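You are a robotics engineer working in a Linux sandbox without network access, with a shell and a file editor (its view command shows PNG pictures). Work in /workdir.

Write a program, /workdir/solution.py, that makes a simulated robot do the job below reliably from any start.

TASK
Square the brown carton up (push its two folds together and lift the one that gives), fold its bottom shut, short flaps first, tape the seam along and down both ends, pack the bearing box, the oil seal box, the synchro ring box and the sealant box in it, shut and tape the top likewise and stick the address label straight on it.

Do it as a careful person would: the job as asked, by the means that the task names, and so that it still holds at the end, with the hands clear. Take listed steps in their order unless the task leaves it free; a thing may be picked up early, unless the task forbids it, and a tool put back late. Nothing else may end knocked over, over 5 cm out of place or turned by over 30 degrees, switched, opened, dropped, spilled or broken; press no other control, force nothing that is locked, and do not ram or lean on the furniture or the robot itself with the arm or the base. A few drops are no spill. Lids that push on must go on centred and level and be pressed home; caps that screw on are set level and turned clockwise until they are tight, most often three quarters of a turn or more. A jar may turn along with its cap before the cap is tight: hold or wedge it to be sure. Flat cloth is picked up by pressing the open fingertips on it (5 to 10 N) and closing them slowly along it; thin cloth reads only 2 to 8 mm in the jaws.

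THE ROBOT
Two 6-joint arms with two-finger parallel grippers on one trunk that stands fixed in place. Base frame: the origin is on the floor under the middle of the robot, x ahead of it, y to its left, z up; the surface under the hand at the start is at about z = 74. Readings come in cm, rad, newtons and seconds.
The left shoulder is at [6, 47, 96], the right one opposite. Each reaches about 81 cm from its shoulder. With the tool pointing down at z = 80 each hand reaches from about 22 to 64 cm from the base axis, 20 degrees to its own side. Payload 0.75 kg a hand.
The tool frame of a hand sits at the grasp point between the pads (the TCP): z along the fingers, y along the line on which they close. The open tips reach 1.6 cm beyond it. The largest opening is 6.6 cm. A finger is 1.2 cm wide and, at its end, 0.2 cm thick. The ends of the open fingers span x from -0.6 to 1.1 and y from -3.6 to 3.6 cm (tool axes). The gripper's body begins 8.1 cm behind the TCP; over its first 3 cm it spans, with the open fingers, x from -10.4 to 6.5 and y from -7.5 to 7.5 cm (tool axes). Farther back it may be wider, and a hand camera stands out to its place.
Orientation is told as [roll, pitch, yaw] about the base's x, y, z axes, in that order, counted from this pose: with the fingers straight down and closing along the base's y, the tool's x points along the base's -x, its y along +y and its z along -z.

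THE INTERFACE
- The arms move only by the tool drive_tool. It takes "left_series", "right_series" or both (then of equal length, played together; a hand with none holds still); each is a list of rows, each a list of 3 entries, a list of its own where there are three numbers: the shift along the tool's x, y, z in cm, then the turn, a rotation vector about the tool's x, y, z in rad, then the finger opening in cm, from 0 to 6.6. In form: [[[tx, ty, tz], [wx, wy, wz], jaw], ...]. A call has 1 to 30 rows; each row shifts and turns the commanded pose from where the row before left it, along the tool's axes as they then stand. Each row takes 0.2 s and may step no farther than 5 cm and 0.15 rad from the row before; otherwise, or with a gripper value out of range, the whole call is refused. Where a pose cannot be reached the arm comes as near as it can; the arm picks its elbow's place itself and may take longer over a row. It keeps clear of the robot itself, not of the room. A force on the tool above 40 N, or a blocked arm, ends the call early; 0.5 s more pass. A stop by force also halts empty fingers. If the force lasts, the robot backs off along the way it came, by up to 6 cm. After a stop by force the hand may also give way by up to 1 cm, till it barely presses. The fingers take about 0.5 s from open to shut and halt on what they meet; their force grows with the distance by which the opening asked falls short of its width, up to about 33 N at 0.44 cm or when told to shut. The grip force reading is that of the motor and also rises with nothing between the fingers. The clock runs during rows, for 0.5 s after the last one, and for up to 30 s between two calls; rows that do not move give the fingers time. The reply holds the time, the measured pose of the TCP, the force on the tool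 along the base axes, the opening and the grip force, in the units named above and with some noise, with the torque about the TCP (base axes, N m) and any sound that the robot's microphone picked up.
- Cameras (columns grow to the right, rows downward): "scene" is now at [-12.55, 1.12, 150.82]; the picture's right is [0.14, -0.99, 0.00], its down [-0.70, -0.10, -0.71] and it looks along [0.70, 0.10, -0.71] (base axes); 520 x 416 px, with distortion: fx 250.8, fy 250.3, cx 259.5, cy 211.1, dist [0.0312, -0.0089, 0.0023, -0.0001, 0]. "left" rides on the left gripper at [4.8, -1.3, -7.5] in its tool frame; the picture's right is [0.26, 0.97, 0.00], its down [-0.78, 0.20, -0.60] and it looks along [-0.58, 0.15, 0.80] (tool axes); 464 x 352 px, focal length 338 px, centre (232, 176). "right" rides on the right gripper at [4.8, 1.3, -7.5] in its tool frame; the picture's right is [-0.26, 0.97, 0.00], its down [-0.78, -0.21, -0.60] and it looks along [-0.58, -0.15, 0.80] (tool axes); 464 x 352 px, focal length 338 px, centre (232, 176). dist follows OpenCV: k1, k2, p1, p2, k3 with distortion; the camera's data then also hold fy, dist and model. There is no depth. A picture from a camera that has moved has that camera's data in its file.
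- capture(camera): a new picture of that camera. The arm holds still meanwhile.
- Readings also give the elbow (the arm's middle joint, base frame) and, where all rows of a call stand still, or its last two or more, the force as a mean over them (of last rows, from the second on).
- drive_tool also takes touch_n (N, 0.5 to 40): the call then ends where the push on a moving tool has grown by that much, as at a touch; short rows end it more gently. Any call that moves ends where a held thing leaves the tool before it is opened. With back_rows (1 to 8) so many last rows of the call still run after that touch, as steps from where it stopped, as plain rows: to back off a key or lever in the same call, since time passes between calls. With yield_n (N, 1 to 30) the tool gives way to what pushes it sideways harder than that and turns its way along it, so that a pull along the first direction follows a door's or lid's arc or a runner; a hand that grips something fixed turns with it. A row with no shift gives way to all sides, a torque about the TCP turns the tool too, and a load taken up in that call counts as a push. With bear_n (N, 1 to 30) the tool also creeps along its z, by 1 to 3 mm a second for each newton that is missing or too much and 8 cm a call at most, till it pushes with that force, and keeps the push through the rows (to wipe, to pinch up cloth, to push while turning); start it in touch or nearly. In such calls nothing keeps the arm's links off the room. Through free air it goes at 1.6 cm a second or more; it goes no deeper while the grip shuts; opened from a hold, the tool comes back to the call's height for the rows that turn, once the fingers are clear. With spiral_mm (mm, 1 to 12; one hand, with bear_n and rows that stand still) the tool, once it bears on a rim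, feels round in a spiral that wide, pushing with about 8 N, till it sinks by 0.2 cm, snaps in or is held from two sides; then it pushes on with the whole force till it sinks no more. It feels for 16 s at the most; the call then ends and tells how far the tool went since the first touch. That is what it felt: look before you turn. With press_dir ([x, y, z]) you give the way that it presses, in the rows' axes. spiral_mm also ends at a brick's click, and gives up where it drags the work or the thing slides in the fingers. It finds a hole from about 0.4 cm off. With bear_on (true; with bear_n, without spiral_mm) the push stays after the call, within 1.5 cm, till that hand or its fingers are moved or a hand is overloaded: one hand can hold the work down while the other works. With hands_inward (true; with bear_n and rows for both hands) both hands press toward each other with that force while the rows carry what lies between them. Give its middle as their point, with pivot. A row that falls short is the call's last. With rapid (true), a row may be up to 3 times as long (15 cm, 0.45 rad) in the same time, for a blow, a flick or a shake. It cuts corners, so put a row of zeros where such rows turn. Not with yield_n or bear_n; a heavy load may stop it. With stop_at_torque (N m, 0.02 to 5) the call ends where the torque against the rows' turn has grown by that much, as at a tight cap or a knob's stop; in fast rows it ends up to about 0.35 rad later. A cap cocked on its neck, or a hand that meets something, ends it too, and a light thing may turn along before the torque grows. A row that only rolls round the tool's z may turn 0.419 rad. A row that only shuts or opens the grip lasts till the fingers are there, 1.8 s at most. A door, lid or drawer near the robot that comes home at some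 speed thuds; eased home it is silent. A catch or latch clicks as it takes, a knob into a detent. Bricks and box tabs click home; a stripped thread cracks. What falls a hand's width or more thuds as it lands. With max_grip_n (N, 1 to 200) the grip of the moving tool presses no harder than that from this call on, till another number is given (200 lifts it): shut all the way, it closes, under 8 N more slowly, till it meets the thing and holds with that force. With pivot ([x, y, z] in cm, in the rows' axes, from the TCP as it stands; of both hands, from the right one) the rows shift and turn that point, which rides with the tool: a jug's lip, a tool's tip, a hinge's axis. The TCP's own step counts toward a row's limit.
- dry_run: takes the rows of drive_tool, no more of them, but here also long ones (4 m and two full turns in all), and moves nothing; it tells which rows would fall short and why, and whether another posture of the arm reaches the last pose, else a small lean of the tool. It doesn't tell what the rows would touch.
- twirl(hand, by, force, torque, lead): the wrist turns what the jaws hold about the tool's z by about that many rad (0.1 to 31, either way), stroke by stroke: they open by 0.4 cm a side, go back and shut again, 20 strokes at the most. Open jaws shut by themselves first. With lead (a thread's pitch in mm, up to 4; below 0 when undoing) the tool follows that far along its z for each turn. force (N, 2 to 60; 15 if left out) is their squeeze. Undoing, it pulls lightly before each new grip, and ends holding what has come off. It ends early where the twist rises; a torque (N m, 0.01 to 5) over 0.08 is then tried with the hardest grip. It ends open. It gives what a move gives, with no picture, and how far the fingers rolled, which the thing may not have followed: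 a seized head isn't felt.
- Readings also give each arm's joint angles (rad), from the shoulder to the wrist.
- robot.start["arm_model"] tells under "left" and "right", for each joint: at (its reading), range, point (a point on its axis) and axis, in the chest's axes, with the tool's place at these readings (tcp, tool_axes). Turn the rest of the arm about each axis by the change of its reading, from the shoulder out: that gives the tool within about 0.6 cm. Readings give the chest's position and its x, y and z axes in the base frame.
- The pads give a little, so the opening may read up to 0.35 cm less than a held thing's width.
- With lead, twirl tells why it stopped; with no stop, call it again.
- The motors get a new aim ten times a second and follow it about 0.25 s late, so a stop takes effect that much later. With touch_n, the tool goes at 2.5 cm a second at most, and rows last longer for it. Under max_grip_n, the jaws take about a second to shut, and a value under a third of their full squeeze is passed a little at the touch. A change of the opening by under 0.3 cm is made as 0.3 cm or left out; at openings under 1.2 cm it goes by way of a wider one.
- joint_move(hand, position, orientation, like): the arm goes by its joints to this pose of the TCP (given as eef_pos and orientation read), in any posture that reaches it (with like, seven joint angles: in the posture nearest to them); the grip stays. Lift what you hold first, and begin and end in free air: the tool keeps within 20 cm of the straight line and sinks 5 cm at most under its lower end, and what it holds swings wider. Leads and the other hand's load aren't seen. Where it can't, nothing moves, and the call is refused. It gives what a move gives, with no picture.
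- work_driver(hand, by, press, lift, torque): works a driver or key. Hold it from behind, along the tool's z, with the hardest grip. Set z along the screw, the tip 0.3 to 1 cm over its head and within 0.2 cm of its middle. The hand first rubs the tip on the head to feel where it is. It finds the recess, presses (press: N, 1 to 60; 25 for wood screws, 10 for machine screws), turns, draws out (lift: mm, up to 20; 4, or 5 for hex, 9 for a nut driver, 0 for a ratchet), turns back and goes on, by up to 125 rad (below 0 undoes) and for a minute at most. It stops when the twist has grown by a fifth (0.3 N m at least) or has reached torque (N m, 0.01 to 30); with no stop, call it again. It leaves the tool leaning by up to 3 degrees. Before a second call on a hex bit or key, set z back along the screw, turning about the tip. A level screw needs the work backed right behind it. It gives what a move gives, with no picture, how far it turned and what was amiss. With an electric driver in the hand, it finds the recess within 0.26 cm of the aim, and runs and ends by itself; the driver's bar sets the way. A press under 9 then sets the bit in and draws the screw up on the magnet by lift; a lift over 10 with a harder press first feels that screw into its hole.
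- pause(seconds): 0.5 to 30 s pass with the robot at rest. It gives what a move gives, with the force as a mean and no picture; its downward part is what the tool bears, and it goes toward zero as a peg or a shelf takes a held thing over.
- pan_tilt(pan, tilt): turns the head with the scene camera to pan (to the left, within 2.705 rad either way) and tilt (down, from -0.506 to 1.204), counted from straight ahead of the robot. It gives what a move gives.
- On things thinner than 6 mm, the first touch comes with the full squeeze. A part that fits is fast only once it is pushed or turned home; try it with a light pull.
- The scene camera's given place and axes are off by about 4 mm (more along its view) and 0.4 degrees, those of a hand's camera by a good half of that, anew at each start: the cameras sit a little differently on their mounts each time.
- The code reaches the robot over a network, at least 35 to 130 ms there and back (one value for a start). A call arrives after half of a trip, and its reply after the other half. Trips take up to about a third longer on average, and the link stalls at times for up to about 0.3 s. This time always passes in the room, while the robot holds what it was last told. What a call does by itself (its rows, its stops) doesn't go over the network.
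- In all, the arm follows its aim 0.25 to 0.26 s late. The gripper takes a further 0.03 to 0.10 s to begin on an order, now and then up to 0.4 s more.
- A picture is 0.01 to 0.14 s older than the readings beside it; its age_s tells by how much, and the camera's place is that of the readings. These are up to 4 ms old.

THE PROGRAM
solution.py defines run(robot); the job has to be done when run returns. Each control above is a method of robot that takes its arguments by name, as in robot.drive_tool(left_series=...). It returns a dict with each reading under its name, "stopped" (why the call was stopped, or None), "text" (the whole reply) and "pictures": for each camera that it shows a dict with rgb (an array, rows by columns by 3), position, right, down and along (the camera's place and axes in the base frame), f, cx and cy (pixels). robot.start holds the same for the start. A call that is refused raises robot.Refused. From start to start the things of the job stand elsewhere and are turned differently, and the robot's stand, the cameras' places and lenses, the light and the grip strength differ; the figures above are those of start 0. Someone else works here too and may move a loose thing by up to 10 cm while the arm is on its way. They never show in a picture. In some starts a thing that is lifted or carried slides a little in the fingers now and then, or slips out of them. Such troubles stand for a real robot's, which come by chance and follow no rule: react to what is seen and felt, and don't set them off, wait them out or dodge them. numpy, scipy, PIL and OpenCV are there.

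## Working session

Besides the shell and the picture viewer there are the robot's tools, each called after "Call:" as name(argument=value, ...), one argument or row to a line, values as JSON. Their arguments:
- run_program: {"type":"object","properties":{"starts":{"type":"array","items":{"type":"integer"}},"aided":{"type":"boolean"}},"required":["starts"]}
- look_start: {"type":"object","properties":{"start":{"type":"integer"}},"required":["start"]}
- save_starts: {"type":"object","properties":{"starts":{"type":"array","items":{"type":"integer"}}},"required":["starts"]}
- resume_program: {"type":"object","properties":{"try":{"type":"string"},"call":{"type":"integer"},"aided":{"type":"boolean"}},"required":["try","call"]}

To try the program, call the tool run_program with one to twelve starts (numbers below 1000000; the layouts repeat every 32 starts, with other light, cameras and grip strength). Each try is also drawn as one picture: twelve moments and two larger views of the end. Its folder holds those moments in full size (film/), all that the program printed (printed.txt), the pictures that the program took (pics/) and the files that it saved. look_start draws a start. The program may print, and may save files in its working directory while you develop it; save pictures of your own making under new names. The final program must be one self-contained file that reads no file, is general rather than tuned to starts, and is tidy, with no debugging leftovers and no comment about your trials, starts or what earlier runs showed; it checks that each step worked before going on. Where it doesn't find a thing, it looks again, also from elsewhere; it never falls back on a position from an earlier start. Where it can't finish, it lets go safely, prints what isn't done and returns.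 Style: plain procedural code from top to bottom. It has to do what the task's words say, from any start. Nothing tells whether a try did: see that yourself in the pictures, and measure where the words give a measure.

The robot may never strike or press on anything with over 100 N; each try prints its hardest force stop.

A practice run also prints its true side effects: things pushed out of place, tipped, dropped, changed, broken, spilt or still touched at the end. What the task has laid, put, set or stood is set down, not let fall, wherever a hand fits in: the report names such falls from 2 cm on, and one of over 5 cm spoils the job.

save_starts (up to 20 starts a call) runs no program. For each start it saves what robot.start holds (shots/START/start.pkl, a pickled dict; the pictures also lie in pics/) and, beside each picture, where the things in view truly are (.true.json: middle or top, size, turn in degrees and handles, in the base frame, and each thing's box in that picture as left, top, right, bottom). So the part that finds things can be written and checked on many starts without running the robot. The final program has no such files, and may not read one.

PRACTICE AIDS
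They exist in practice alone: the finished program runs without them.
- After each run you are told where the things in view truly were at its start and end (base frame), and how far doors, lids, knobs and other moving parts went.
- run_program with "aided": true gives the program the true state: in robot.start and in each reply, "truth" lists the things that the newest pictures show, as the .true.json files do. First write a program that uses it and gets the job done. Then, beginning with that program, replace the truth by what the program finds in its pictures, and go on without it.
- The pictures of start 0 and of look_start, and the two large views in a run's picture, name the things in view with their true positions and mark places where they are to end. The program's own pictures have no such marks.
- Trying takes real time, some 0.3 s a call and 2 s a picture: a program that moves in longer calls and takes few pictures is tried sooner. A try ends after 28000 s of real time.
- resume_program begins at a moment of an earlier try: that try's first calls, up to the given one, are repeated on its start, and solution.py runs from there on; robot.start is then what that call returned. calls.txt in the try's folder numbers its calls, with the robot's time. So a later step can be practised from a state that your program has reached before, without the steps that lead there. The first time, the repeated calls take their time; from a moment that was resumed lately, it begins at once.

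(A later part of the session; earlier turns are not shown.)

```bash
cd /workdir; ls -la src dev; wc -l src/*.py; cat dev/mk.sh; cat src/a_core.py
```

```text
dev:
total 84
drwxr-xr-x 2 agent agent 4096 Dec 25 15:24 .
drwxr-xr-x 9 agent agent 4096 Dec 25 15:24 ..
-rw-r--r-- 1 agent agent 1733 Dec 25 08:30 base0.py
-rw-r--r-- 1 agent agent  579 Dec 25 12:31 calls.py
-rw-r--r-- 1 agent agent  850 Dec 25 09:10 cam.py
-rw-r--r-- 1 agent agent 5843 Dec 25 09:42 core.py
-rw-r--r-- 1 agent agent 7270 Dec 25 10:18 dbg.py
-rw-r--r-- 1 agent agent 2243 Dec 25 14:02 fake.py
-rw-r--r-- 1 agent agent 1855 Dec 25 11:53 fitk.py
-rw-r--r-- 1 agent agent 1455 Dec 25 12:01 layouts.py
-rw-r--r-- 1 agent agent  180 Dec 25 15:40 lib.py
-rwxr-xr-x 1 agent agent  251 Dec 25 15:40 mk.sh
-rw-r--r-- 1 agent agent  977 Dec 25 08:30 mont.py
-rw-r--r-- 1 agent agent  576 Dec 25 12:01 plans.py
-rw-r--r-- 1 agent agent  877 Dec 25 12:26 plot.py
-rw-r--r-- 1 agent agent 1057 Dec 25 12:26 stiff.py
-rw-r--r-- 1 agent agent  619 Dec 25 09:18 util.py
-rw-r--r-- 1 agent agent 2048 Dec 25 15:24 vis.py
-rw-r--r-- 1 agent agent 2627 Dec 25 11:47 x1.py

src:
total 100
drwxr-xr-x 2 agent agent  4096 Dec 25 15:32 .
drwxr-xr-x 9 agent agent  4096 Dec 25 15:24 ..
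-rw-r--r-- 1 agent agent 15867 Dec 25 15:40 a_core.py
-rw-r--r-- 1 agent agent 17809 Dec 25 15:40 b_see.py
-rw-r--r-- 1 agent agent  8957 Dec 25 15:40 b_things.py
-rw-r--r-- 1 agent agent  5171 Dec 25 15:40 c_open.py
-rw-r--r-- 1 agent agent 10864 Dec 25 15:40 d_flaps.py
-rw-r--r-- 1 agent agent  4381 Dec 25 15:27 e_tape.py
-rw-r--r-- 1 agent agent  4093 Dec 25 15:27 f_pack.py
-rw-r--r-- 1 agent agent  3124 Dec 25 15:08 g_label.py
-rw-r--r-- 1 agent agent  5774 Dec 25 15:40 z_dbg.py
  380 src/a_core.py
  353 src/b_see.py
  172 src/b_things.py
  112 src/c_open.py
  233 src/d_flaps.py
   92 src/e_tape.py
   91 src/f_pack.py
   60 src/g_label.py
   98 src/z_dbg.py
 1591 total
#!/bin/bash
# mk.sh [< body]  -> solution.py (debug build) from src/*.py;  final.sh strips the '#D ' lines
cd /workdir; { cat src/*.py | sed 's/^\( *\)#D /\1/'; [ -t 0 ] || cat; } > solution.py; python3 -m py_compile solution.py && rm -rf __pycache__
"""Erect, tape, pack, close and label a carton with a two-armed robot. Lengths in cm, angles in rad."""
import cv2
import numpy as np
from scipy import ndimage, optimize
from scipy.spatial.transform import Rotation

TABLE = 74.0
UP = np.array([0.0, 0.0, 1.0])
HANDS = ('left', 'right')
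SIDE = {'left': 1, 'right': -1}

# The arms
SHOULDER = {'left': np.array([6.0, 47.0, 96.0]), 'right': np.array([6.0, -47.0, 96.0])}
UPPER_ARM, FOREARM, WRIST_TO_TCP, ELBOW_KINK = 30.59, 30.0, 20.0, 0.196
TCP_TO_TIP = 1.6
OPEN = 6.6
POINTING_DOWN = np.diag([-1.0, 1.0, -1.0])
# Balls that cover a hand, in tool axes: x, y, z, radius
HAND_BALLS = np.array([[0, s * y, z, r] for s in (-1, 1) for y, z, r in
                       ((0.3, 0.6, 1.0), (3.3, 0.6, 1.0), (1.5, -2, 1.6), (4.0, -2, 1.6), (2, -5.5, 2.3),
                        (4.8, -5.5, 2.3), (2, -10.3, 3.0), (5.4, -10.3, 3.0))]
                      + [[-8, 0, -11, 3.0], [-4.5, 0, -13.5, 3.0], [4.8, 0, -9, 2.2], [0, 0, -15, 3.8], [0, 0, -20, 3.8]])
# Edges of the left arm's foot on the robot's base, as x, y of both ends
BASE_TOP, BASE_COLOUR = 83.3, np.array([1.0, 1.0, 1.04])
ARM_FOOT = np.array([[2.5, 37.25, 9.5, 37.25], [10.75, 37.55, 15.35, 42.15], [1.5, 37.8, -2.1, 41.4],
                     [3.7, 41.25, 8.3, 41.25], [9.2, 41.5, 12.2, 44.5], [3.1, 41.8, 0.9, 44.0]])

# The carton, measured between its creases
LENGTH, WIDTH, HEIGHT, FLAP, CARD = 22.0, 15.0, 10.1, 7.5, 0.35

state = {}


class Failed(Exception):
    """A step can't be done; the message says which."""


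class Again(Failed):
    """A step has not worked, but may when it is begun anew."""


def need(condition, trouble):
    if not condition:
        raise Again(trouble)


# ---------------------------------------------------------------- geometry

def vec(*values):
    return np.array(values, float)


def unit(v):
    return np.asarray(v, float) / np.linalg.norm(v)


def level(v):
    return np.asarray(v, float) * (1, 1, 0)


def heading(angle):
    return vec(np.cos(angle), np.sin(angle), 0)


def bearing(v):
    return np.arctan2(v[1], v[0])


def wrap(angle, period=2 * np.pi):
    return (angle + period / 2) % period - period / 2


def turn(axis, angle):
    return Rotation.from_rotvec(unit(axis) * angle).as_matrix()


def rotvec(R):
    return Rotation.from_matrix(R).as_rotvec()


def frame(z, y):
    z = unit(z)
    y = unit(y - z * (y @ z))
    return np.stack([np.cross(y, z), y, z], 1)


def tilted(toward, tilt, roll=0.0):
    """Tool axes with the fingers tilted from straight down toward a level direction, closing level at roll 0."""
    return frame(-UP * np.cos(tilt) + toward * np.sin(tilt), np.cross(UP, toward)) @ turn(UP, roll)


def tip_at(point, R, *jaw):
    """The pose that has the middle of the fingertips at a point."""
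    return (np.asarray(point, float) - TCP_TO_TIP * R[:, 2], R) + jaw


# ---------------------------------------------------------------- kinematics

def joints_for(hand, p, R, flip=False):
    """Waist, shoulder, elbow and three wrist angles for a pose."""
    wrist = p - WRIST_TO_TCP * R[:, 2] - SHOULDER[hand]
    bend = np.arccos(np.clip((wrist @ wrist - UPPER_ARM ** 2 - FOREARM ** 2) / (2 * UPPER_ARM * FOREARM), -1, 1))
    lean = (np.arctan2(np.hypot(*wrist[:2]), wrist[2])
            - np.arctan2(FOREARM * np.sin(bend), UPPER_ARM + FOREARM * np.cos(bend)))
    M = (turn(UP, bearing(wrist)) @ turn((0, 1, 0), lean + bend)).T @ R
    twist, pitch, roll = np.arctan2(M[1, 2], M[0, 2]), np.arccos(np.clip(M[2, 2], -1, 1)), np.arctan2(M[2, 1], -M[2, 0])
    if flip:
        twist, pitch, roll = wrap(twist + np.pi), -pitch, wrap(roll + np.pi)
    return vec(bearing(wrist), lean - ELBOW_KINK, bend + ELBOW_KINK, twist, pitch, roll)


def slack(hand, p, R, flip=False):
    """How far a pose is inside the joint ranges; below 0 it is out of reach."""
    q = joints_for(hand, p, R, flip)
    return min(1.2 - q[1], q[2] - 0.55, 3.0 - q[2], 3.05 - abs(q[3]), 2.15 - q[4], q[4] + 1.8, 3.05 - abs(q[5]))


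def arm_at(hand, q):
    """TCP, tool axes and the forearm's direction for rows of joint angles."""
    q = np.atleast_2d(q)
    upper = Rotation.from_euler('ZY', np.stack([q[:, 0], q[:, 1] + ELBOW_KINK], 1)).as_matrix()
    fore = Rotation.from_euler('ZY', np.stack([q[:, 0], q[:, 1] + q[:, 2]], 1)).as_matrix()
    R = fore @ Rotation.from_euler('ZYZ', q[:, 3:]).as_matrix()
    p = SHOULDER[hand] + UPPER_ARM * upper[:, :, 2] + FOREARM * fore[:, :, 2] + WRIST_TO_TCP * R[:, :, 2]
    return p, R, fore[:, :, 2]


def arm_balls(hand, q):
    """Centres (rows by balls by 3) and radii of balls that cover the hand and forearm."""
    p, R, fore = arm_at(hand, q)
    centres = p[:, None] + np.einsum('nij,kj->nki', R, HAND_BALLS[:, :3])
    forearm = centres[:, -1:] - fore[:, None] * vec(6, 12, 18, 24, 30)[:, None]
    return np.concatenate([centres, forearm], 1), np.r_[HAND_BALLS[:, 3], [3.6] * 5]


def plan_distance(points, name):
    """How far points are from an obstacle, seen from above."""
    middle, axes, size = state['obstacles'][name]
    return np.linalg.norm(np.maximum(np.abs(level(points - middle) @ axes) - np.asarray(size) / 2, 0), axis=-1)


def clearance(hand, q):
    """For rows of joint angles, the least distance to the furniture, the things and the other arm."""
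    centres, radii = arm_balls(hand, q)
    nearest = np.full(len(centres), 99.0)
    for middle, axes, size in state['obstacles'].values():
        outside = np.abs((centres - middle) @ axes) - np.asarray(size) / 2
        distance = np.linalg.norm(np.maximum(outside, 0), axis=2) + np.minimum(outside.max(2), 0)
        nearest = np.minimum(nearest, (distance - radii).min(1))
    others, other_radii = arm_balls(other(hand), joints(other(hand)))
    between = np.linalg.norm(centres[:, :, None] - others[0], axis=3) - radii[:, None] - other_radii
    return np.minimum(nearest, between.min((1, 2)))


# ---------------------------------------------------------------- readings

def other(hand):
    return 'left' if hand == 'right' else 'right'


def measured(hand):
    reply = state['reply']
    return (np.array(reply[hand + '_eef_pos'], float),
            Rotation.from_euler('xyz', reply[hand + '_orientation']).as_matrix() @ POINTING_DOWN)


def tip(hand):
    p, R = measured(hand)
    return p + TCP_TO_TIP * R[:, 2]


def gap(hand):
    return state['reply'][hand + '_finger_gap']


def joints(hand):
    q = state['reply'][hand + '_joint angles']
    sign = -SIDE[hand]
    return vec(sign * q[0], q[1], q[3], sign * q[4], q[5], sign * q[6])


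# ---------------------------------------------------------------- motion
# For each hand, 'goal' is the pose wanted, 'trim' the shift and turn added to it against sag and
# friction, and 'aim' the pose that the robot was last told.

def begin(robot):
    state.update(robot=robot, reply=robot.start, goal={}, aim={}, trim={}, jaw={h: OPEN for h in HANDS})
    state.update({'camera error': np.zeros(6), 'white balance': {camera: 1.0 for camera in HANDS + ('scene',)}})
    state['obstacles'] = {'table': (vec(60, 0, TABLE - 10), np.eye(3), (200, 300, 20)),
                          'robot base': (vec(-2.2, 0, 73.3), np.eye(3), (40, 120, 20)),
                          'leaflet and wall': (vec(92, 0, 90), np.eye(3), (40, 300, 32))}
    for hand in HANDS:
        restart(hand, measured(hand))


def restart(hand, pose):
    state['goal'][hand] = state['aim'][hand] = pose
    state['trim'][hand] = np.zeros(6)


def drive(paths, **options):
    """Play rows of (position, axes, opening) for one hand or both; returns why the robot stopped, if it did."""
    for first in range(0, max(map(len, paths.values())), 30):
        series = {}
        for hand, path in paths.items():
            rows = []
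            for p1, R1, jaw in path[first:first + 30]:
                p, R = state['aim'][hand]
                rows.append([(R.T @ (p1 - p)).tolist(), rotvec(R.T @ R1).tolist(), float(jaw)])
                state['aim'][hand] = (p1, R1)
            series[hand + '_series'] = rows
        reply = state['reply'] = state['robot'].drive_tool(**series, **options)
        if reply['stopped'] or 'out of reach' in reply['text']:
            for hand in paths:
                restart(hand, measured(hand))
            if reply['stopped']:
                keep_pressing([hand for hand in HANDS if hand not in paths])
            return reply['stopped'] or 'out of reach'
    return None


def keep_pressing(hands):
    """A stop lets both arms go slack; give a hand that had no part in it its push back."""
    for hand in hands:
        (p, R), (p_now, R_now) = state['aim'][hand], measured(hand)
        step = [(R_now.T @ (p - p_now) / 4).tolist(), [0.0] * 3, float(state['jaw'][hand])]
        state['aim'][hand] = (p, R_now)
        state['reply'] = state['robot'].drive_tool(**{hand + '_series': [step] * 4})
        if state['reply']['stopped']:
            for either in HANDS:
                restart(either, measured(either))


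def move(speed=12.0, spin=0.6, **arguments):
    """Straight moves: left= and right= take a pose (position, axes[, opening]) or a list of them."""
    routes = {h: arguments.pop(h) for h in HANDS if h in arguments}
    routes = {h: [route] if isinstance(route, tuple) else route for h, route in routes.items()}
    last = {h: state['aim'][h] for h in routes}
    paths = {h: [] for h in routes}
    for i in range(max(map(len, routes.values()))):
        steps = {}
        for hand, route in routes.items():
            p, R, *jaw = route[min(i, len(route) - 1)]
            state['goal'][hand], trim = (p, R), state['trim'][hand]
            state['jaw'][hand] = jaw[0] if jaw else state['jaw'][hand]
            R = Rotation.from_rotvec(trim[3:]).as_matrix() @ R
            steps[hand] = (p + trim[:3] - last[hand][0], rotvec(last[hand][1].T @ R))
        seconds = max(max(np.linalg.norm(d) / speed, np.linalg.norm(w) / spin) for d, w in steps.values())
        count = max(1, int(np.ceil(seconds / 0.2)))
        for hand, (d, w) in steps.items():
            p, R = last[hand][:2]
            paths[hand] += [(p + d * k / count, R @ Rotation.from_rotvec(w * k / count).as_matrix(), state['jaw'][hand])
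                            for k in range(1, count + 1)]
            last[hand] = paths[hand][-1]
    return drive(paths, **arguments)


def correct(hand, pressing=(), gain=0.8):
    """Add what the hand misses its goal by to its trim, except along the directions in which it presses."""
    (p, R), (p_now, R_now) = state['goal'][hand], measured(hand)
    miss = p - p_now
    for direction in pressing:
        miss = miss - direction * (miss @ direction)
    limit = np.repeat([6.5, 0.15], 3)
    state['trim'][hand] = np.clip(state['trim'][hand] + gain * np.r_[miss, rotvec(R @ R_now.T)], -limit, limit)


def steer(hand, poses, speed=8.0, pressing=()):
    """Go through the poses one call at a time, correcting after each. Joint friction alone can stop a call, so
    a stopped one is tried once more."""
    for pose in poses:
        stopped = move(speed, **{hand: pose}) and move(speed / 2, **{hand: pose})
        if stopped:
            return stopped
        correct(hand, pressing)
    return None


def bear_down(hand, pose):
    """Keep the push that the hand exerts, and add to it till the hand is down at the pose."""
    state['trim'][hand][:3] = state['aim'][hand][0] - pose[0]
    for _ in range(4):
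        move(5, **{hand: pose})
        if measured(hand)[0][2] < pose[0][2] + 0.15:
            break
        correct(hand, gain=1.0)


def shifted(hand, by, *jaw):
    p, R = state['goal'][hand]
    return (p + by, R) + jaw


def set_jaw(hand, opening, **options):
    state['jaw'][hand] = opening
    return drive({hand: [state['aim'][hand] + (opening,)] * 4}, **options)


def joint_move(hand, q):
    """Go to joint angles along a straight line in joint space, in halves where the robot refuses the whole."""
    p, R, _ = arm_at(hand, q)
    sign = -SIDE[hand]
    like = [float(a) for a in (sign * q[0], q[1], 0.0, q[2], sign * q[3], q[4], sign * q[5])]
    try:
        state['reply'] = state['robot'].joint_move(
            hand=hand, position=p[0].tolist(), like=like,
            orientation=Rotation.from_matrix(R[0] @ POINTING_DOWN).as_euler('xyz').tolist())
    except state['robot'].Refused as refusal:
        if np.abs(q - joints(hand)).max() < 0.4:
            raise Failed('the %s arm has no way on: %s' % (hand, refusal))
        joint_move(hand, (q + joints(hand)) / 2)
        joint_move(hand, q)
        return
    restart(hand, measured(hand) if state['reply']['stopped'] else (p[0], R[0]))
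    if state['reply']['stopped']:
        keep_pressing([other(hand)])


def raised(hand, q, lift):
    """Joint angles with the tool higher up, and drawn toward the shoulder as far as that takes."""
    p, R, _ = arm_at(hand, q)
    wrist = p[0] - WRIST_TO_TCP * R[0][:, 2] + lift * UP - SHOULDER[hand]
    wrist[:2] *= min(1.0, np.sqrt(max(57.0 ** 2 - wrist[2] ** 2, 400)) / np.hypot(*wrist[:2]))
    lifted = joints_for(hand, SHOULDER[hand] + wrist + WRIST_TO_TCP * R[0][:, 2], R[0], q[4] < 0)
    if np.abs(lifted[3:] - q[3:]).max() > 1.2 or lifted[4] > 2.1 or np.abs(lifted[3:]).max() > 3.05:
        lifted[3:] = q[3:]
    return lifted


def travel(hand, pose, flip=False):
    """Go from free air to a pose in free air, lifting the way as far as it takes to pass clear of everything."""
    if slack(hand, *pose[:2], flip) < -0.1:
        raise Failed('the %s arm does not reach %s' % (hand, np.round(pose[0])))
    start, end = joints(hand), joints_for(hand, *pose[:2], flip)
    along = np.linspace(0, 1, 24)[:, None]
    at_start, at_end = clearance(hand, start)[0], clearance(hand, end)[0]
    best = None
    for first, second in sorted(((a, b) for a in range(0, 36, 7) for b in range(0, 36, 7)), key=sum):
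        stops = [start] + [raised(hand, q, lift) for q, lift in ((start, first), (end, second)) if lift] + [end]
        q = np.concatenate([a + (b - a) * along for a, b in zip(stops, stops[1:])])
        wanted = np.minimum(4.0, np.minimum(at_start - 0.5 + 6 * np.abs(q - start).max(1),
                                            at_end - 0.5 + 6 * np.abs(q - end).max(1)))
        spare = (clearance(hand, q) - wanted).min()
        if best is None or spare > best[0]:
            best = (spare, stops)
        if spare >= 0:
            break
    for q in best[1][1:]:
        joint_move(hand, q)
    if len(pose) > 2 and pose[2] != state['jaw'][hand]:
        set_jaw(hand, pose[2])


def park(hand):
    """Put a hand up at its own side, out of the way and out of the scene camera's view of the work."""
    place = vec(30, 50 * SIDE[hand], 108)
    if np.linalg.norm(measured(hand)[0] - place) > 5:
        travel(hand, (place, tilted(heading(0), 0.5)))


def viewing(hand, eye, target):
    """The most comfortable pose that has a hand's camera at one point, looking at another."""
    place, along = vec(4.8, -1.3 * SIDE[hand], -7.5), vec(-0.58, 0.15 * SIDE[hand], 0.8)
    mount = frame(along, vec(0, 1, 0))
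    axes = [frame(target - eye, vec(0.6, 0.8, 0)) @ turn(UP, spin) @ mount.T for spin in np.arange(0, 6.2, 0.3)]
    return max(((eye - R @ place, R) for R in axes),
               key=lambda pose: min(slack(hand, *pose), 0.05 * clearance(hand, joints_for(hand, *pose))[0]))


def feel_table(hand, pose, heights=(3.0, 1.5)):
    """Lower a hand to a pose that rests on the table; returns how much higher it reads there than expected."""
    p, R = pose[:2]
    steer(hand, [(p + z * UP, R) for z in heights])
    height = measured(hand)[0][2]
    for z in np.arange(0.3, -3.0, -0.45):
        move(4, **{hand: (p + z * UP, R)})
        sunk, height = height - measured(hand)[0][2], measured(hand)[0][2]
        if sunk < 0.12 and height < p[2] + 1.2:
            break
    return height - p[2]
```

```bash
cd /workdir; cat src/b_see.py src/b_things.py
```

```text
# ---------------------------------------------------------------- pictures
# Things are found by fitting models of them, made of flat four-cornered faces, to the edges in a picture.

HEAD_PAN, HEAD_TILT = -0.1, 0.85
# A colour's bounds: weights for log(red / green) and log(green / blue), and the least weighted sum
COLOURS = {'red': ((1, -0.55, 0.25), (1, 0, 0.3)),
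           'orange': ((0, 1, 0.6), (1, 0, 0.33)),
           'yellow': ((-1.8, 1, 0.2), (1, 0.1, 0.0)),
           'green': ((-1, 0, 0.12), (0, 1, -0.03)),
           'blue': ((0, -1, 0.16), (-1, 0, 0.05))}


def project(picture, points):
    d = (np.asarray(points) - picture['position']) @ np.array([picture[k] for k in ('right', 'down', 'along')]).T
    x, y = d[..., 0] / np.maximum(d[..., 2], 0.1), d[..., 1] / np.maximum(d[..., 2], 0.1)
    if 'dist' in picture:
        k1, k2, p1, p2, k3 = picture['dist']
        r2 = np.minimum(x * x + y * y, 3.0)
        s = 1 + r2 * (k1 + r2 * (k2 + r2 * k3))
        x, y = x * s + 2 * p1 * x * y + p2 * (r2 + 2 * x * x), y * s + p1 * (r2 + 2 * y * y) + 2 * p2 * x * y
    return np.stack([picture['cx'] + picture['f'] * x, picture['cy'] + picture.get('fy', picture['f']) * y], -1)


def pixels_per_cm(picture, point):
    return picture['f'] / max(1.0, (point - picture['position']) @ picture['along'])


def sample(image, pixels):
    rows = pixels.astype(np.float32).reshape(-1, pixels.shape[-2], 2)
    return cv2.remap(image, rows, None, cv2.INTER_LINEAR).reshape(pixels.shape[:-1] + image.shape[2:])


def turn_head(pan):
    state['reply'] = state['robot'].pan_tilt(pan=pan, tilt=HEAD_TILT)


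def remounted(picture, error):
    """The picture's data with its camera shifted and turned by a small error, given in the camera's axes."""
    axes = np.array([picture[k] for k in ('right', 'down', 'along')])
    right, down, along = Rotation.from_rotvec(error[3:]).as_matrix().T @ axes
    return dict(picture, position=picture['position'] + error[:3] @ axes, right=right, down=down, along=along)


def look(camera='scene'):
    """A new picture, with its colours and its edges. An edge is a vector at twice the angle of its normal."""
    picture = state['robot'].capture(camera=camera)['pictures'][camera]
    picture = remounted(picture, state['camera error'] * (camera == 'scene'))
    rgb = picture['rgb'] * np.float32(state['white balance'][camera])
    smooth = cv2.GaussianBlur(rgb, (0, 0), 0.7)
    picture['hsv'] = cv2.cvtColor(smooth / 255, cv2.COLOR_RGB2HSV)
    picture['chroma'] = -np.diff(np.log(smooth + 6), axis=2)
    shades = cv2.transform(np.log(rgb + 12), np.float32([[0.33, 0.33, 0.33], [2, -2, 0], [1, 0.5, -1.5]]))
    shades = cv2.GaussianBlur(shades, (0, 0), 0.8)
    gx, gy = (cv2.Sobel(shades, -1, a, 1 - a, scale=1 / 8) for a in (1, 0))
    edges = np.dstack([(gx * gx - gy * gy).sum(2), 2 * (gx * gy).sum(2)])
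    strength = np.hypot(edges[..., 0], edges[..., 1])
    edges /= (cv2.dilate(strength, np.ones((3, 3))) + 3 * np.median(strength[::3, ::3]))[..., None]
    picture['clear'] = np.ones(rgb.shape[:2], np.float32)
    if camera == 'scene':
        for hand in HANDS:
            centres, radii = arm_balls(hand, joints(hand))
            for centre, radius in zip(centres[0], radii):
                pixel = tuple(int(a) for a in np.clip(project(picture, centre), -999, 999))
                cv2.circle(picture['clear'], pixel, int(radius * pixels_per_cm(picture, centre) + 0.5), 0, -1)
        dark = (picture['hsv'][..., 1] < 0.2) & (picture['hsv'][..., 2] < 0.6)
        picture['clear'][cv2.dilate(dark.astype(np.uint8), np.ones((5, 5))) == 0] = 1
    picture['edges'] = {0: edges * picture['clear'][..., None]}
    return picture


def coloured(picture, colour):
    first, second = (picture['chroma'] @ np.float32(bound[:2]) > bound[2] for bound in COLOURS[colour])
    return (first & second).astype(np.uint8)


def whitish(picture):
    hsv = picture['hsv']
    return ((hsv[..., 1] < 0.25) & (hsv[..., 2] > 0.85 * np.percentile(hsv[::2, ::2, 2], 99))).astype(np.uint8)


def cuboid(middle, size):
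    """The six faces of an upright box, its top last."""
    square = vec((-1, -1), (1, -1), (1, 1), (-1, 1))
    faces = [np.roll(np.c_[square, [side] * 4], axis, 1) for axis in (1, 2, 0) for side in (-1, 1)]
    return np.asarray(middle) + np.array(faces) * np.asarray(size) / 2


def line(p, q, count):
    """The outline of a straight edge."""
    return np.linspace(p, q, 2 * count + 1)[1::2], np.tile(np.subtract(q, p) / count, (count, 1))


def circle(middle, radius, count=24):
    """The outline of a level circle."""
    angles = np.linspace(0, 2 * np.pi, count, endpoint=False)
    ring = np.stack([np.cos(angles), np.sin(angles), 0 * angles], 1) * radius
    return middle + ring, np.cross(UP, ring) * 2 * np.pi / count


def joined(outlines):
    return [np.concatenate(part) for part in zip(*outlines)]


def outline(faces, eye, step=1.0):
    """Points along the edges of faces that an eye sees, each with the piece of edge that it stands for."""
    starts, sides = faces.reshape(-1, 3), (np.roll(faces, -1, 1) - faces).reshape(-1, 3)
    _, once = np.unique(np.round(2 * starts + sides, 1) + 0.0, axis=0, return_index=True)
    starts, sides = starts[once], sides[once]
    counts = np.ceil(np.linalg.norm(sides, axis=1) / step).astype(int)
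    index = np.repeat(np.arange(len(sides)), counts)
    pieces = sides[index] / counts[index, None]
    points = starts[index] + pieces * (np.arange(len(index)) - (np.cumsum(counts) - counts)[index] + 0.5)[:, None]
    rays = (eye - points) / np.linalg.norm(eye - points, axis=1, keepdims=True)
    a, b = faces[:, 1] - faces[:, 0], faces[:, 3] - faces[:, 0]
    into_face = np.linalg.inv(np.stack([a, b, np.cross(a, b)], 2))
    origin = (points - faces[:, :1]) @ into_face.transpose(0, 2, 1)
    way = rays @ into_face.transpose(0, 2, 1)
    distance = -origin[..., 2] / np.where(np.abs(way[..., 2]) < 1e-9, 1e-9, way[..., 2])
    hit = origin[..., :2] + distance[..., None] * way[..., :2]
    seen = ~((distance > 0.2) & (np.abs(hit - 0.5).max(2) < 0.5)).any(0)
    return points[seen], pieces[seen]


def rigid(faces, step=1.0):
    return lambda eye: outline(faces, eye, step)


def agreement(picture, points, pieces, blur=0, shifts=np.zeros((1, 3))):
    """For each shift of an outline, how many pixels of it lie on edges; also how many pixels of it are in view."""
    blur = round(2 * blur) / 2 if blur > 0.6 else 0
    if blur not in picture['edges']:
        picture['edges'][blur] = cv2.GaussianBlur(picture['edges'][0], (0, 0), blur)
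    pixels = project(picture, points)
    dx, dy = (project(picture, points + pieces) - pixels).T
    length = np.hypot(dx, dy) + 1e-6
    wanted = np.stack([dy * dy - dx * dx, -2 * dx * dy], 1) / length[:, None]
    found = sample(picture['edges'][blur], project(picture, points + shifts[:, None]))
    return found.reshape(len(shifts), -1) @ wanted.ravel(), length @ sample(picture['clear'], pixels) + 1e-6


def fit_place(picture, model, middle, yaw, reach, swing, step=1.0):
    """Slide and turn a model, up to reach and swing from a guess, to where it fits the edges best.
    model(eye) gives its outline in its own axes. Returns the middle, the yaw and the share of outline found."""
    def search(middle, yaws, reach, step):
        steps = np.arange(-round(reach / step), round(reach / step) + 1) * step
        shifts = np.stack(np.meshgrid(steps, steps, [0.0]), -1).reshape(-1, 3)
        found = []
        for i, angle in enumerate(yaws):
            Q = turn(UP, angle)
            if i == 0 or step == first_step:
                points, pieces = model((picture['position'] - middle) @ Q)
            every = 2 if len(shifts) > 100 else 1
            on_edges, in_view = agreement(picture, middle + points[::every] @ Q.T, pieces[::every] @ Q.T,
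                                          0.6 * step * pixels_per_cm(picture, middle), shifts)
            found.append((on_edges.max() / in_view, middle + shifts[on_edges.argmax()], angle))
        return sorted(found, key=lambda entry: -entry[0])

    first_step = step
    radius = np.linalg.norm(level(model(picture['position'] - middle)[0]), axis=1).max()
    count = np.ceil(swing * radius / (1.5 * step))
    results = []
    for share, middle, yaw in search(middle, yaw + np.linspace(-swing, swing, int(2 * count + 1)), reach, step)[:3]:
        for step in first_step * vec(0.45, 0.25, 0.1):
            share, middle, yaw = search(middle, yaw + vec(0, -1.6, 1.6) * step / radius, 2 * step, step)[0]
        results.append((middle, yaw, share))
    return max(results, key=lambda result: result[2])


def fit_edges(picture, model, guess, spread, blurs):
    """The parameters, within about their spread of a guess, for which the outline model(parameters) lies best on
    the edges; also the share of it that is found."""
    def cost(x, blur):
        on_edges, in_view = agreement(picture, *model(guess + x * spread), blur)
        return 0.003 * x @ x - on_edges[0] / in_view

    x = np.zeros(len(guess))
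    for blur in blurs:
        simplex = x + 0.7 * blur / blurs[0] * (np.eye(len(x) + 1)[:, 1:] - 0.3)
        fit = optimize.minimize(cost, x, (blur,), 'Nelder-Mead', options=dict(initial_simplex=simplex, maxfev=60, xatol=0.02))
        x = fit.x
    return guess + x * spread, -fit.fun


def fit_silhouette(picture, rim, corners, guess, spread):
    """The parameters for which the hull of corners(parameters) passes through the rim pixels, and by how many
    pixels it misses them. Spread tells how far each parameter is likely to be from the guess."""
    def misses(parameters):
        pixels = project(picture, corners(parameters))
        hull = pixels[cv2.convexHull(pixels.astype(np.float32), returnPoints=False)[:, 0]]
        sides = np.roll(hull, -1, 0) - hull
        normals = sides[:, ::-1] * (1, -1) / (np.linalg.norm(sides, axis=1, keepdims=True) + 1e-9)
        return np.r_[(rim @ normals.T - (hull * normals).sum(1)).max(1), 3 * (parameters - guess) / spread]

    parameters = guess
    for loss, scale in (('soft_l1', 5.0), ('cauchy', 1.5)):
        fit = optimize.least_squares(misses, parameters, loss=loss, f_scale=scale, x_scale=spread, max_nfev=15, ftol=1e-3)
        parameters = fit.x
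    return parameters, np.median(np.abs(fit.fun))


def patches(picture, mask, z, region, bridge, area):
    """The middles of a mask's patches of about an area, seen on a level plane within a region (x, y, reach).
    Gaps narrower than the bridge don't part a patch."""
    step = 0.3
    steps = np.arange(-region[2], region[2], step)
    grid = np.stack(np.broadcast_arrays(region[0] + steps[:, None], region[1] + steps, z), -1)
    plan = (sample(mask.astype(np.float32), project(picture, grid)) > 0.5).astype(np.uint8)
    count, labels = cv2.connectedComponents(cv2.dilate(plan, np.ones((int(bridge / step) | 1,) * 2)))
    found = []
    for label in np.flatnonzero(np.bincount(labels[plan > 0], minlength=count) > 12):
        hull = cv2.moments(cv2.convexHull(np.argwhere((labels == label) & (plan > 0)).astype(np.float32)))
        if 0.25 * area < hull['m00'] * step ** 2 < 2.5 * area:
            found.append(grid[0, 0] + step * vec(hull['m10'], hull['m01'], 0) / hull['m00'])
    return found


def share_in(picture, mask, points):
    """The share of points, of those in view, that fall in a mask."""
    pixels = project(picture, points).reshape(-1, 2)
    clear = sample(picture['clear'], pixels)
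    return sample(mask.astype(np.float32), pixels) @ clear / (clear.sum() + 1e-6)


def calibrate():
    """Find how the scene camera sits on its mount from where it sees the feet of the robot's own arms."""
    state['camera error'] = np.zeros(6)
    picture = look()
    base = np.array([(x, y, BASE_TOP) for x in range(2, 16) for y in range(-30, 30)])
    grey = np.median(sample(picture['rgb'], project(picture, base)), 0) / BASE_COLOUR
    state['white balance']['scene'] = grey.mean() / grey
    steps = np.arange(-1.8, 1.8, 0.07)
    shifts = np.stack(np.meshgrid(steps, steps, [0.0]), -1).reshape(-1, 3)
    feet, seen = [], []
    for side in (1, -1):
        ends = np.insert(ARM_FOOT.reshape(-1, 2, 2) * (1, side), 2, BASE_TOP, axis=2)
        points, pieces = joined(line(p, q, 10) for p, q in ends)
        on_edges, in_view = agreement(picture, points, pieces, 1.0, shifts)
        if in_view > 40 and on_edges.max() > 0.25 * in_view:
            feet.append(points.mean(0))
            seen.append(project(picture, feet[-1] + shifts[on_edges.argmax()]))
    if feet:
        spread = vec(0.2, 0.2, 0.3, 0.004, 0.004, 0.004)
        state['camera error'] = optimize.least_squares(
            lambda error: np.r_[(project(remounted(picture, error), feet) - seen).ravel() / 0.35, error / spread],
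            np.zeros(6), x_scale=spread).x


def seek(what, finder, free_hands=HANDS):
    """Look for a thing with the scene camera; failing that, take the free hands away and look from other sides."""
    for pan in (None, HEAD_PAN + 0.35, HEAD_PAN - 0.35, HEAD_PAN):
        if pan is not None:
            for hand in free_hands:
                park(hand)
            turn_head(pan)
        found = finder(look())
        if found is not None:
            if pan not in (None, HEAD_PAN):
                turn_head(HEAD_PAN)
            return found
    raise Failed('%s is nowhere to be seen' % what)


# ---------------------------------------------------------------- seeing the carton
# state['carton'] tells where and how the carton is expected: the place on the table under its middle, its yaw, its
# attitude and its shape. The shape, in degrees, is the angle between the walls, the fold of each of the four upper
# flaps, and the fold of the lower ones.

FLAP_NAMES = ('right', 'far', 'left', 'near')
STANDING = np.eye(3)
LYING = np.array([[1.0, 0, 0], [0, 0, -1], [0, 1, 0]])
ON_END = np.array([[0.0, 0, -1], [0, 1, 0], [1, 0, 0]])


def carton_faces(carton):
    """The walls and flaps, each wall followed by its two flaps, around the carton's place and along its yaw."""
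    a, b = (LENGTH + CARD) * heading(0), WIDTH * heading(np.radians(carton['walls'])) + vec(0, CARD, 0)
    corners = np.array([-a - b, a - b, a + b, b - a]) / 2
    faces = []
    for i, name in enumerate(FLAP_NAMES):
        p, q = corners[i], corners[(i + 1) % 4]
        along, height = unit(q - p), HEIGHT / 2 - CARD * (i % 2)
        faces.append([p - height * UP, q - height * UP, q + height * UP, p + height * UP])
        for end, angle in ((1, np.radians(carton[name])), (-1, np.radians(carton['lower']))):
            hinge = np.array([p + 0.3 * along, q - 0.3 * along]) + end * (height + CARD / 2 * np.sin(angle)) * UP
            width = FLAP * (end * np.cos(angle) * UP + np.sin(angle) * vec(-along[1], along[0], 0))
            faces.append([hinge[0], hinge[1], hinge[1] + width, hinge[0] + width])
    faces = np.array(faces) @ carton['attitude'].T
    return faces + (0.1 - faces[..., 2].min()) * UP


def fit_carton(picture, carton, ranges, reach, swing):
    """Fit the carton's place and yaw, and those angles of its shape that have ranges to be sought in."""
    def merit(trial):
        faces = trial['place'] + carton_faces(trial) @ turn(UP, trial['yaw']).T
        on_edges, in_view = agreement(picture, *outline(faces, picture['position'], 1.5))
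        return on_edges[0] - 0.2 * in_view

    for step in (1.0, 0.5):
        place, yaw, share = fit_place(picture, rigid(carton_faces(carton), 1.5), carton['place'], carton['yaw'],
                                      reach, swing, step)
        carton = dict(carton, place=place, yaw=yaw, share=share)
        for name, (low, high) in ranges.items():
            angles = np.arange(low, high + 1, 3.0) if step == 1 else np.clip(carton[name] + vec(-3, -1.5, 0, 1.5, 3), low, high)
            carton = max((dict(carton, **{name: angle}) for angle in angles), key=merit)
        reach, swing = 1.0, 0.04
    return carton


def find_carton(picture, ranges, reach=11.0, swing=0.45):
    """The carton as expected, or moved by up to reach and swing; or None."""
    expected = state['carton']
    guesses = [expected]
    if 'walls' in ranges:
        guesses += [dict(expected, walls=angle) for angle in np.arange(ranges['walls'][0] + 2, ranges['walls'][1], 16)
                    if abs(angle - expected['walls']) > 10]
    best = fit_carton(picture, expected, ranges, 2.0, 0.08)
    for guess in guesses:
        if best['share'] > 0.38 and guess is not expected:
            break
        best = max(best, fit_carton(picture, guess, ranges, reach, swing), key=lambda fit: fit['share'] + 0.02 * (fit is best))
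    #D saw(best, ranges)
    return best if best['share'] > 0.27 else None


def note_carton(carton):
    state['carton'] = carton
    corners, Q = carton_faces(carton).reshape(-1, 3), turn(UP, carton['yaw'])
    state['obstacles']['carton'] = (carton['place'] + Q @ (corners.max(0) + corners.min(0)) / 2, Q, np.ptp(corners, axis=0) + 1)


def expect_carton(**changes):
    note_carton(dict(state['carton'], **changes))


def see_carton(free_hands=(), **ranges):
    note_carton(seek('the carton', lambda picture: find_carton(picture, ranges), free_hands))


def confirm_carton():
    """Look once more before touching the carton, as someone may have moved it meanwhile."""
    before = state['carton']
    see_carton()
    if np.linalg.norm(state['carton']['place'] - before['place']) + 10 * abs(state['carton']['yaw'] - before['yaw']) > 1.5:
        raise Again('the carton has been moved')
    note_carton(before)


def carton_pose():
    """The middle of the carton's walls, and the level direction of its yaw."""
    carton = state['carton']
    return carton['place'] + carton_faces(carton)[::3, :, 2].mean() * UP, heading(carton['yaw'])


# ---------------------------------------------------------------- seeing the other things

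# For each box: its colour and size, where it goes along the carton, and how high what it lies on there is
BOXES = {'bearing box': ('blue', (5.2, 5.2, 2.2), -6.3, 0.0),
         'oil seal box': ('yellow', (5.5, 5.5, 2.0), 0.0, 0.0),
         'synchro ring box': ('green', (5.6, 5.6, 3.0), 6.5, 0.0),
         'sealant box': ('red', (11.5, 3.4, 2.8), -3.0, 2.2)}
BOARD = (20.0, 26.0, 0.9)
LABEL_LENGTH, LABEL_WIDTH, FEEDER = 11.4, 7.6, (11.8, 12.0, 7.5)
# The tape gun's frame has its origin in the roller, x from the handle toward the roller and z along the roller.
ROLLER_RADIUS, GUN_HALF_WIDTH = 1.2, 2.9
HANDLE = cuboid((-22.8, 3.3, 0), (13.4, 2.2, 3.1))
ROLL = vec(-10.7, 6.05, 0)


def find_box(picture, name, region, floor=TABLE + BOARD[2]):
    """The middle of a box's top and its yaw, or None."""
    colour, size = BOXES[name][:2]
    mask = coloured(picture, colour)
    with_print = mask | cv2.dilate(mask, np.ones((9, 9))) & (picture['hsv'][..., 1] < 0.18)
    found = []
    for spot in patches(picture, mask, floor + size[2] / 2, region, 3.6, 45):
        spot = (patches(picture, with_print, spot[2], (*spot[:2], size[0] / 2 + 3), 3.6, 45) + [spot])[0]
        middle, yaw, share = fit_place(picture, rigid(cuboid(size[2] / 2 * UP, size)), level(spot) + floor * UP, 0.0, 0.3,
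                                       np.pi / (4 if size[0] == size[1] else 2), 0.3)
        inside, around = (middle + outline(cuboid(size[2] / 2 * UP, np.add(size, margin)), picture['position'] - middle)[0]
                          @ turn(UP, yaw).T for margin in (-0.8, 4.0))
        found.append((share + share_in(picture, with_print, inside) - 2 * share_in(picture, mask, around),
                      middle + size[2] * UP, yaw))
    best = max(found, key=lambda entry: entry[0], default=(0,))
    #D if DBGV: print(name, [(round(f[0],2), f[1][:2].round()) for f in found])
    return best[1:] if best[0] > 0.35 else None


def find_board(picture, tops):
    """The board that the boxes lie on."""
    middle = level(np.mean(tops, 0)) + TABLE * UP
    return fit_place(picture, rigid(cuboid(BOARD[2] / 2 * UP, BOARD)[-1:]), middle, 0.0, 3.0, np.pi / 2)[:2]


def find_gun(picture, region):
    """The roller's middle and the axes of the gun as it lies on the table, or None."""
    def model(eye):
        return joined((outline(HANDLE - ROLL, eye), circle(2.65 * UP, 5.35), circle(2.65 * UP, 3.6),
                       circle(2.65 * UP - ROLL, ROLLER_RADIUS, 8)))

    red, orange = coloured(picture, 'red'), coloured(picture, 'orange')
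    for hub in patches(picture, red, TABLE + 5.5, region, 0, 40):
        if share_in(picture, orange, circle(hub, 4.5)[0]) > 0.5:
            middle, yaw, share = fit_place(picture, model, level(hub) + (TABLE + GUN_HALF_WIDTH) * UP, 0.0, 2.0, 0.9, 0.7)
            G = turn(UP, yaw)
            #D if DBGV: print('gun', share, share_in(picture, red, middle + (0.8 * HANDLE[-1] + 0.2 * HANDLE[-1].mean(0) - ROLL) @ G.T))
            if share > 0.25:
                return middle - G @ ROLL, G
    return None


def grip_on_gun(hold):
    """The hand's pose in the gun's frame. A hold is the TCP's distance from the roller, and how far the handle at
    the TCP and the roller lie beyond the TCP along the fingers."""
    swing = np.arcsin(np.clip((hold[2] - hold[1]) / hold[0], -0.9, 0.9))
    return vec(-hold[0], 3.3, hold[1]), (turn((0, 1, 0), swing) @ POINTING_DOWN).T


def held_gun(hold):
    """The roller's middle and the gun's axes for a hold, as the right hand stands."""
    (p, R), (grip, axes) = measured('right'), grip_on_gun(hold)
    G = R @ axes.T
    return p - G @ grip, G


def fit_hold(picture, points, pieces, hold, spread, blurs):
    """Fit a hold, and the gun's twist between the pads, to a picture of an outline of the gun."""
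    p, R = measured('right')

    def model(trial):
        grip, axes = grip_on_gun(trial)
        G = R @ turn(UP, trial[3]) @ axes.T
        return p + (points - grip) @ G.T, pieces @ G.T

    found, share = fit_edges(picture, model, np.r_[hold, 0.0], spread, blurs)
    return found[:3], share


def see_handle(hold):
    """The hold on the gun as the hand's camera sees it, and the share of the handle's outline that is found."""
    corners = [vec(-16.1, 3.3 + side * 1.05, 1.5) for side in (-1, 1)]
    edges = joined([line(*corners, 12)] + [line(corner - vec(7, 0, 0), corner, 20) for corner in corners])
    return fit_hold(look('right'), *edges, hold, vec(0.7, 0.7, 2.0, 0.04), (10, 4, 1.5))


def see_held_gun(hold):
    """The hold on the gun as the scene camera sees it, edge on, and the share of its outline that is found."""
    picture = look()
    roller, G = held_gun(hold)
    edges = [outline(HANDLE, (picture['position'] - roller) @ G), line((0.8, -0.9, -2.4), (0.8, -0.9, 2.4), 8)]
    for side in (-2.4, 2.4):
        edges += [line((0, -1.2, side), (-6, 1, side), 8), line((-7, 2, side), (-13, 1, side), 8)]
    return max((fit_hold(picture, *joined(edges), hold + vec(0, 0, aside), vec(0.8, 0.8, 1.5, 0.002), (2.5, 1.0))
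                for aside in (-2.5, 0, 2.5)), key=lambda fit: fit[1])


def see_box_closely(hand, name, top, yaw):
    """The middle of a box's top and its yaw as a hand's camera sees it from close by, or None."""
    picture = look(hand)
    colour, size = BOXES[name][:2]
    body = cuboid(-size[2] / 2 * UP, size)[-2:].reshape(-1, 3)
    corners = lambda place, margin=0.0: place[:3] + (body + margin * level(np.sign(body))) @ turn(UP, place[3]).T
    near = np.zeros(picture['rgb'].shape[:2], np.uint8)
    cv2.fillConvexPoly(near, cv2.convexHull(project(picture, corners(np.r_[top, yaw], 2.5)).astype(np.int32)), 1)
    mask = cv2.morphologyEx(coloured(picture, colour) & near, cv2.MORPH_OPEN, np.ones((5, 5)))
    if mask.sum() < 3 * pixels_per_cm(picture, top) ** 2:
        return None
    cv2.fillConvexPoly(near, cv2.convexHull(cv2.findNonZero(mask)), 2)
    rim = np.argwhere((near == 2) & ndimage.binary_dilation(near < 2) & (cv2.dilate(mask, np.ones((5, 5))) > 0))[::4, ::-1]
    place, miss = fit_silhouette(picture, rim, corners, np.r_[top, yaw], vec(2, 2, 0.5, 0.3))
    #D if DBGV: print('close', name, place - np.r_[top, yaw], 'miss %.1f' % miss, len(rim))
    return (place[:3], place[3]) if miss < 4 else None


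def find_label(picture, z, region, yaw=0.0):
    """The middle of the label, lying level at a height, and the direction of its length; or None."""
    white, face = whitish(picture), cuboid((0, 0, 0), (LABEL_LENGTH, LABEL_WIDTH, 0))[-1:]
    found = []
    for spot in patches(picture, white, z, region, 1.2, 86):
        middle, angle, share = fit_place(picture, rigid(face, 0.7), spot, yaw, 2.0, 0.7, 0.5)
        inside, around = (middle + outline(face * scale, picture['position'])[0] @ turn(UP, angle).T for scale in (0.85, 1.3))
        found.append((share + share_in(picture, white, inside) - 2 * share_in(picture, white, around), middle, heading(angle)))
    best = max(found, key=lambda entry: entry[0], default=(0,))
    #D if DBGV: print('label', [(round(f[0],2), f[1][:2].round()) for f in found])
    return best[1:] if best[0] > 0.7 else None


def see_gun(free_hands=HANDS):
    roller, G = state['gun'] = seek('the tape gun', lambda picture: find_gun(picture, (50, -48, 30)), free_hands)
    state['obstacles']['gun'] = (roller + G @ vec(-14.15, 5.05, 0), G, (30.7, 12.5, 2 * GUN_HALF_WIDTH))


def see_label():
    middle, along = state['label'] = seek('the label', lambda picture: find_label(picture, TABLE + FEEDER[2], (63, 6, 28)))
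    state['obstacles']['feeder'] = (middle + 2.6 * along - FEEDER[2] / 2 * UP, turn(UP, bearing(along)), FEEDER)


def see_box(name, free_hands=HANDS):
    """The middle of a box's top and its yaw, on the board or on the table."""
    def find(picture):
        found = find_box(picture, name, (44, 10, 34))
        if found and 'board' in state['obstacles'] and plan_distance(found[0], 'board') > 1:
            return find_box(picture, name, (*found[0][:2], 10), TABLE)
        return found

    return seek('the ' + name, find, free_hands)


def survey():
    """Take the arms out of view and find everything."""
    for hand in HANDS:
        park(hand)
    turn_head(HEAD_PAN)
    calibrate()
    state['carton'] = dict.fromkeys(FLAP_NAMES + ('lower',), 0.0)
    state['carton'].update(walls=2.0, attitude=LYING, place=vec(43, -22, TABLE), yaw=-1.5)
    note_carton(seek('the carton', lambda picture: find_carton(picture, {}, 20.0, 0.75)))
    see_gun()
    see_label()
    picture = look()
    tops = [(find_box(picture, name, (44, 10, 34)) or see_box(name))[0] for name in BOXES]
    middle, yaw = find_board(picture, tops)
    state['obstacles']['board'] = (middle + 2 * UP, turn(UP, yaw), BOARD[:2] + (4.0,))
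    #D print('gun', state['obstacles']['gun'][0], 'label', state['label'][0], 'board', middle, np.degrees(yaw).round())
```

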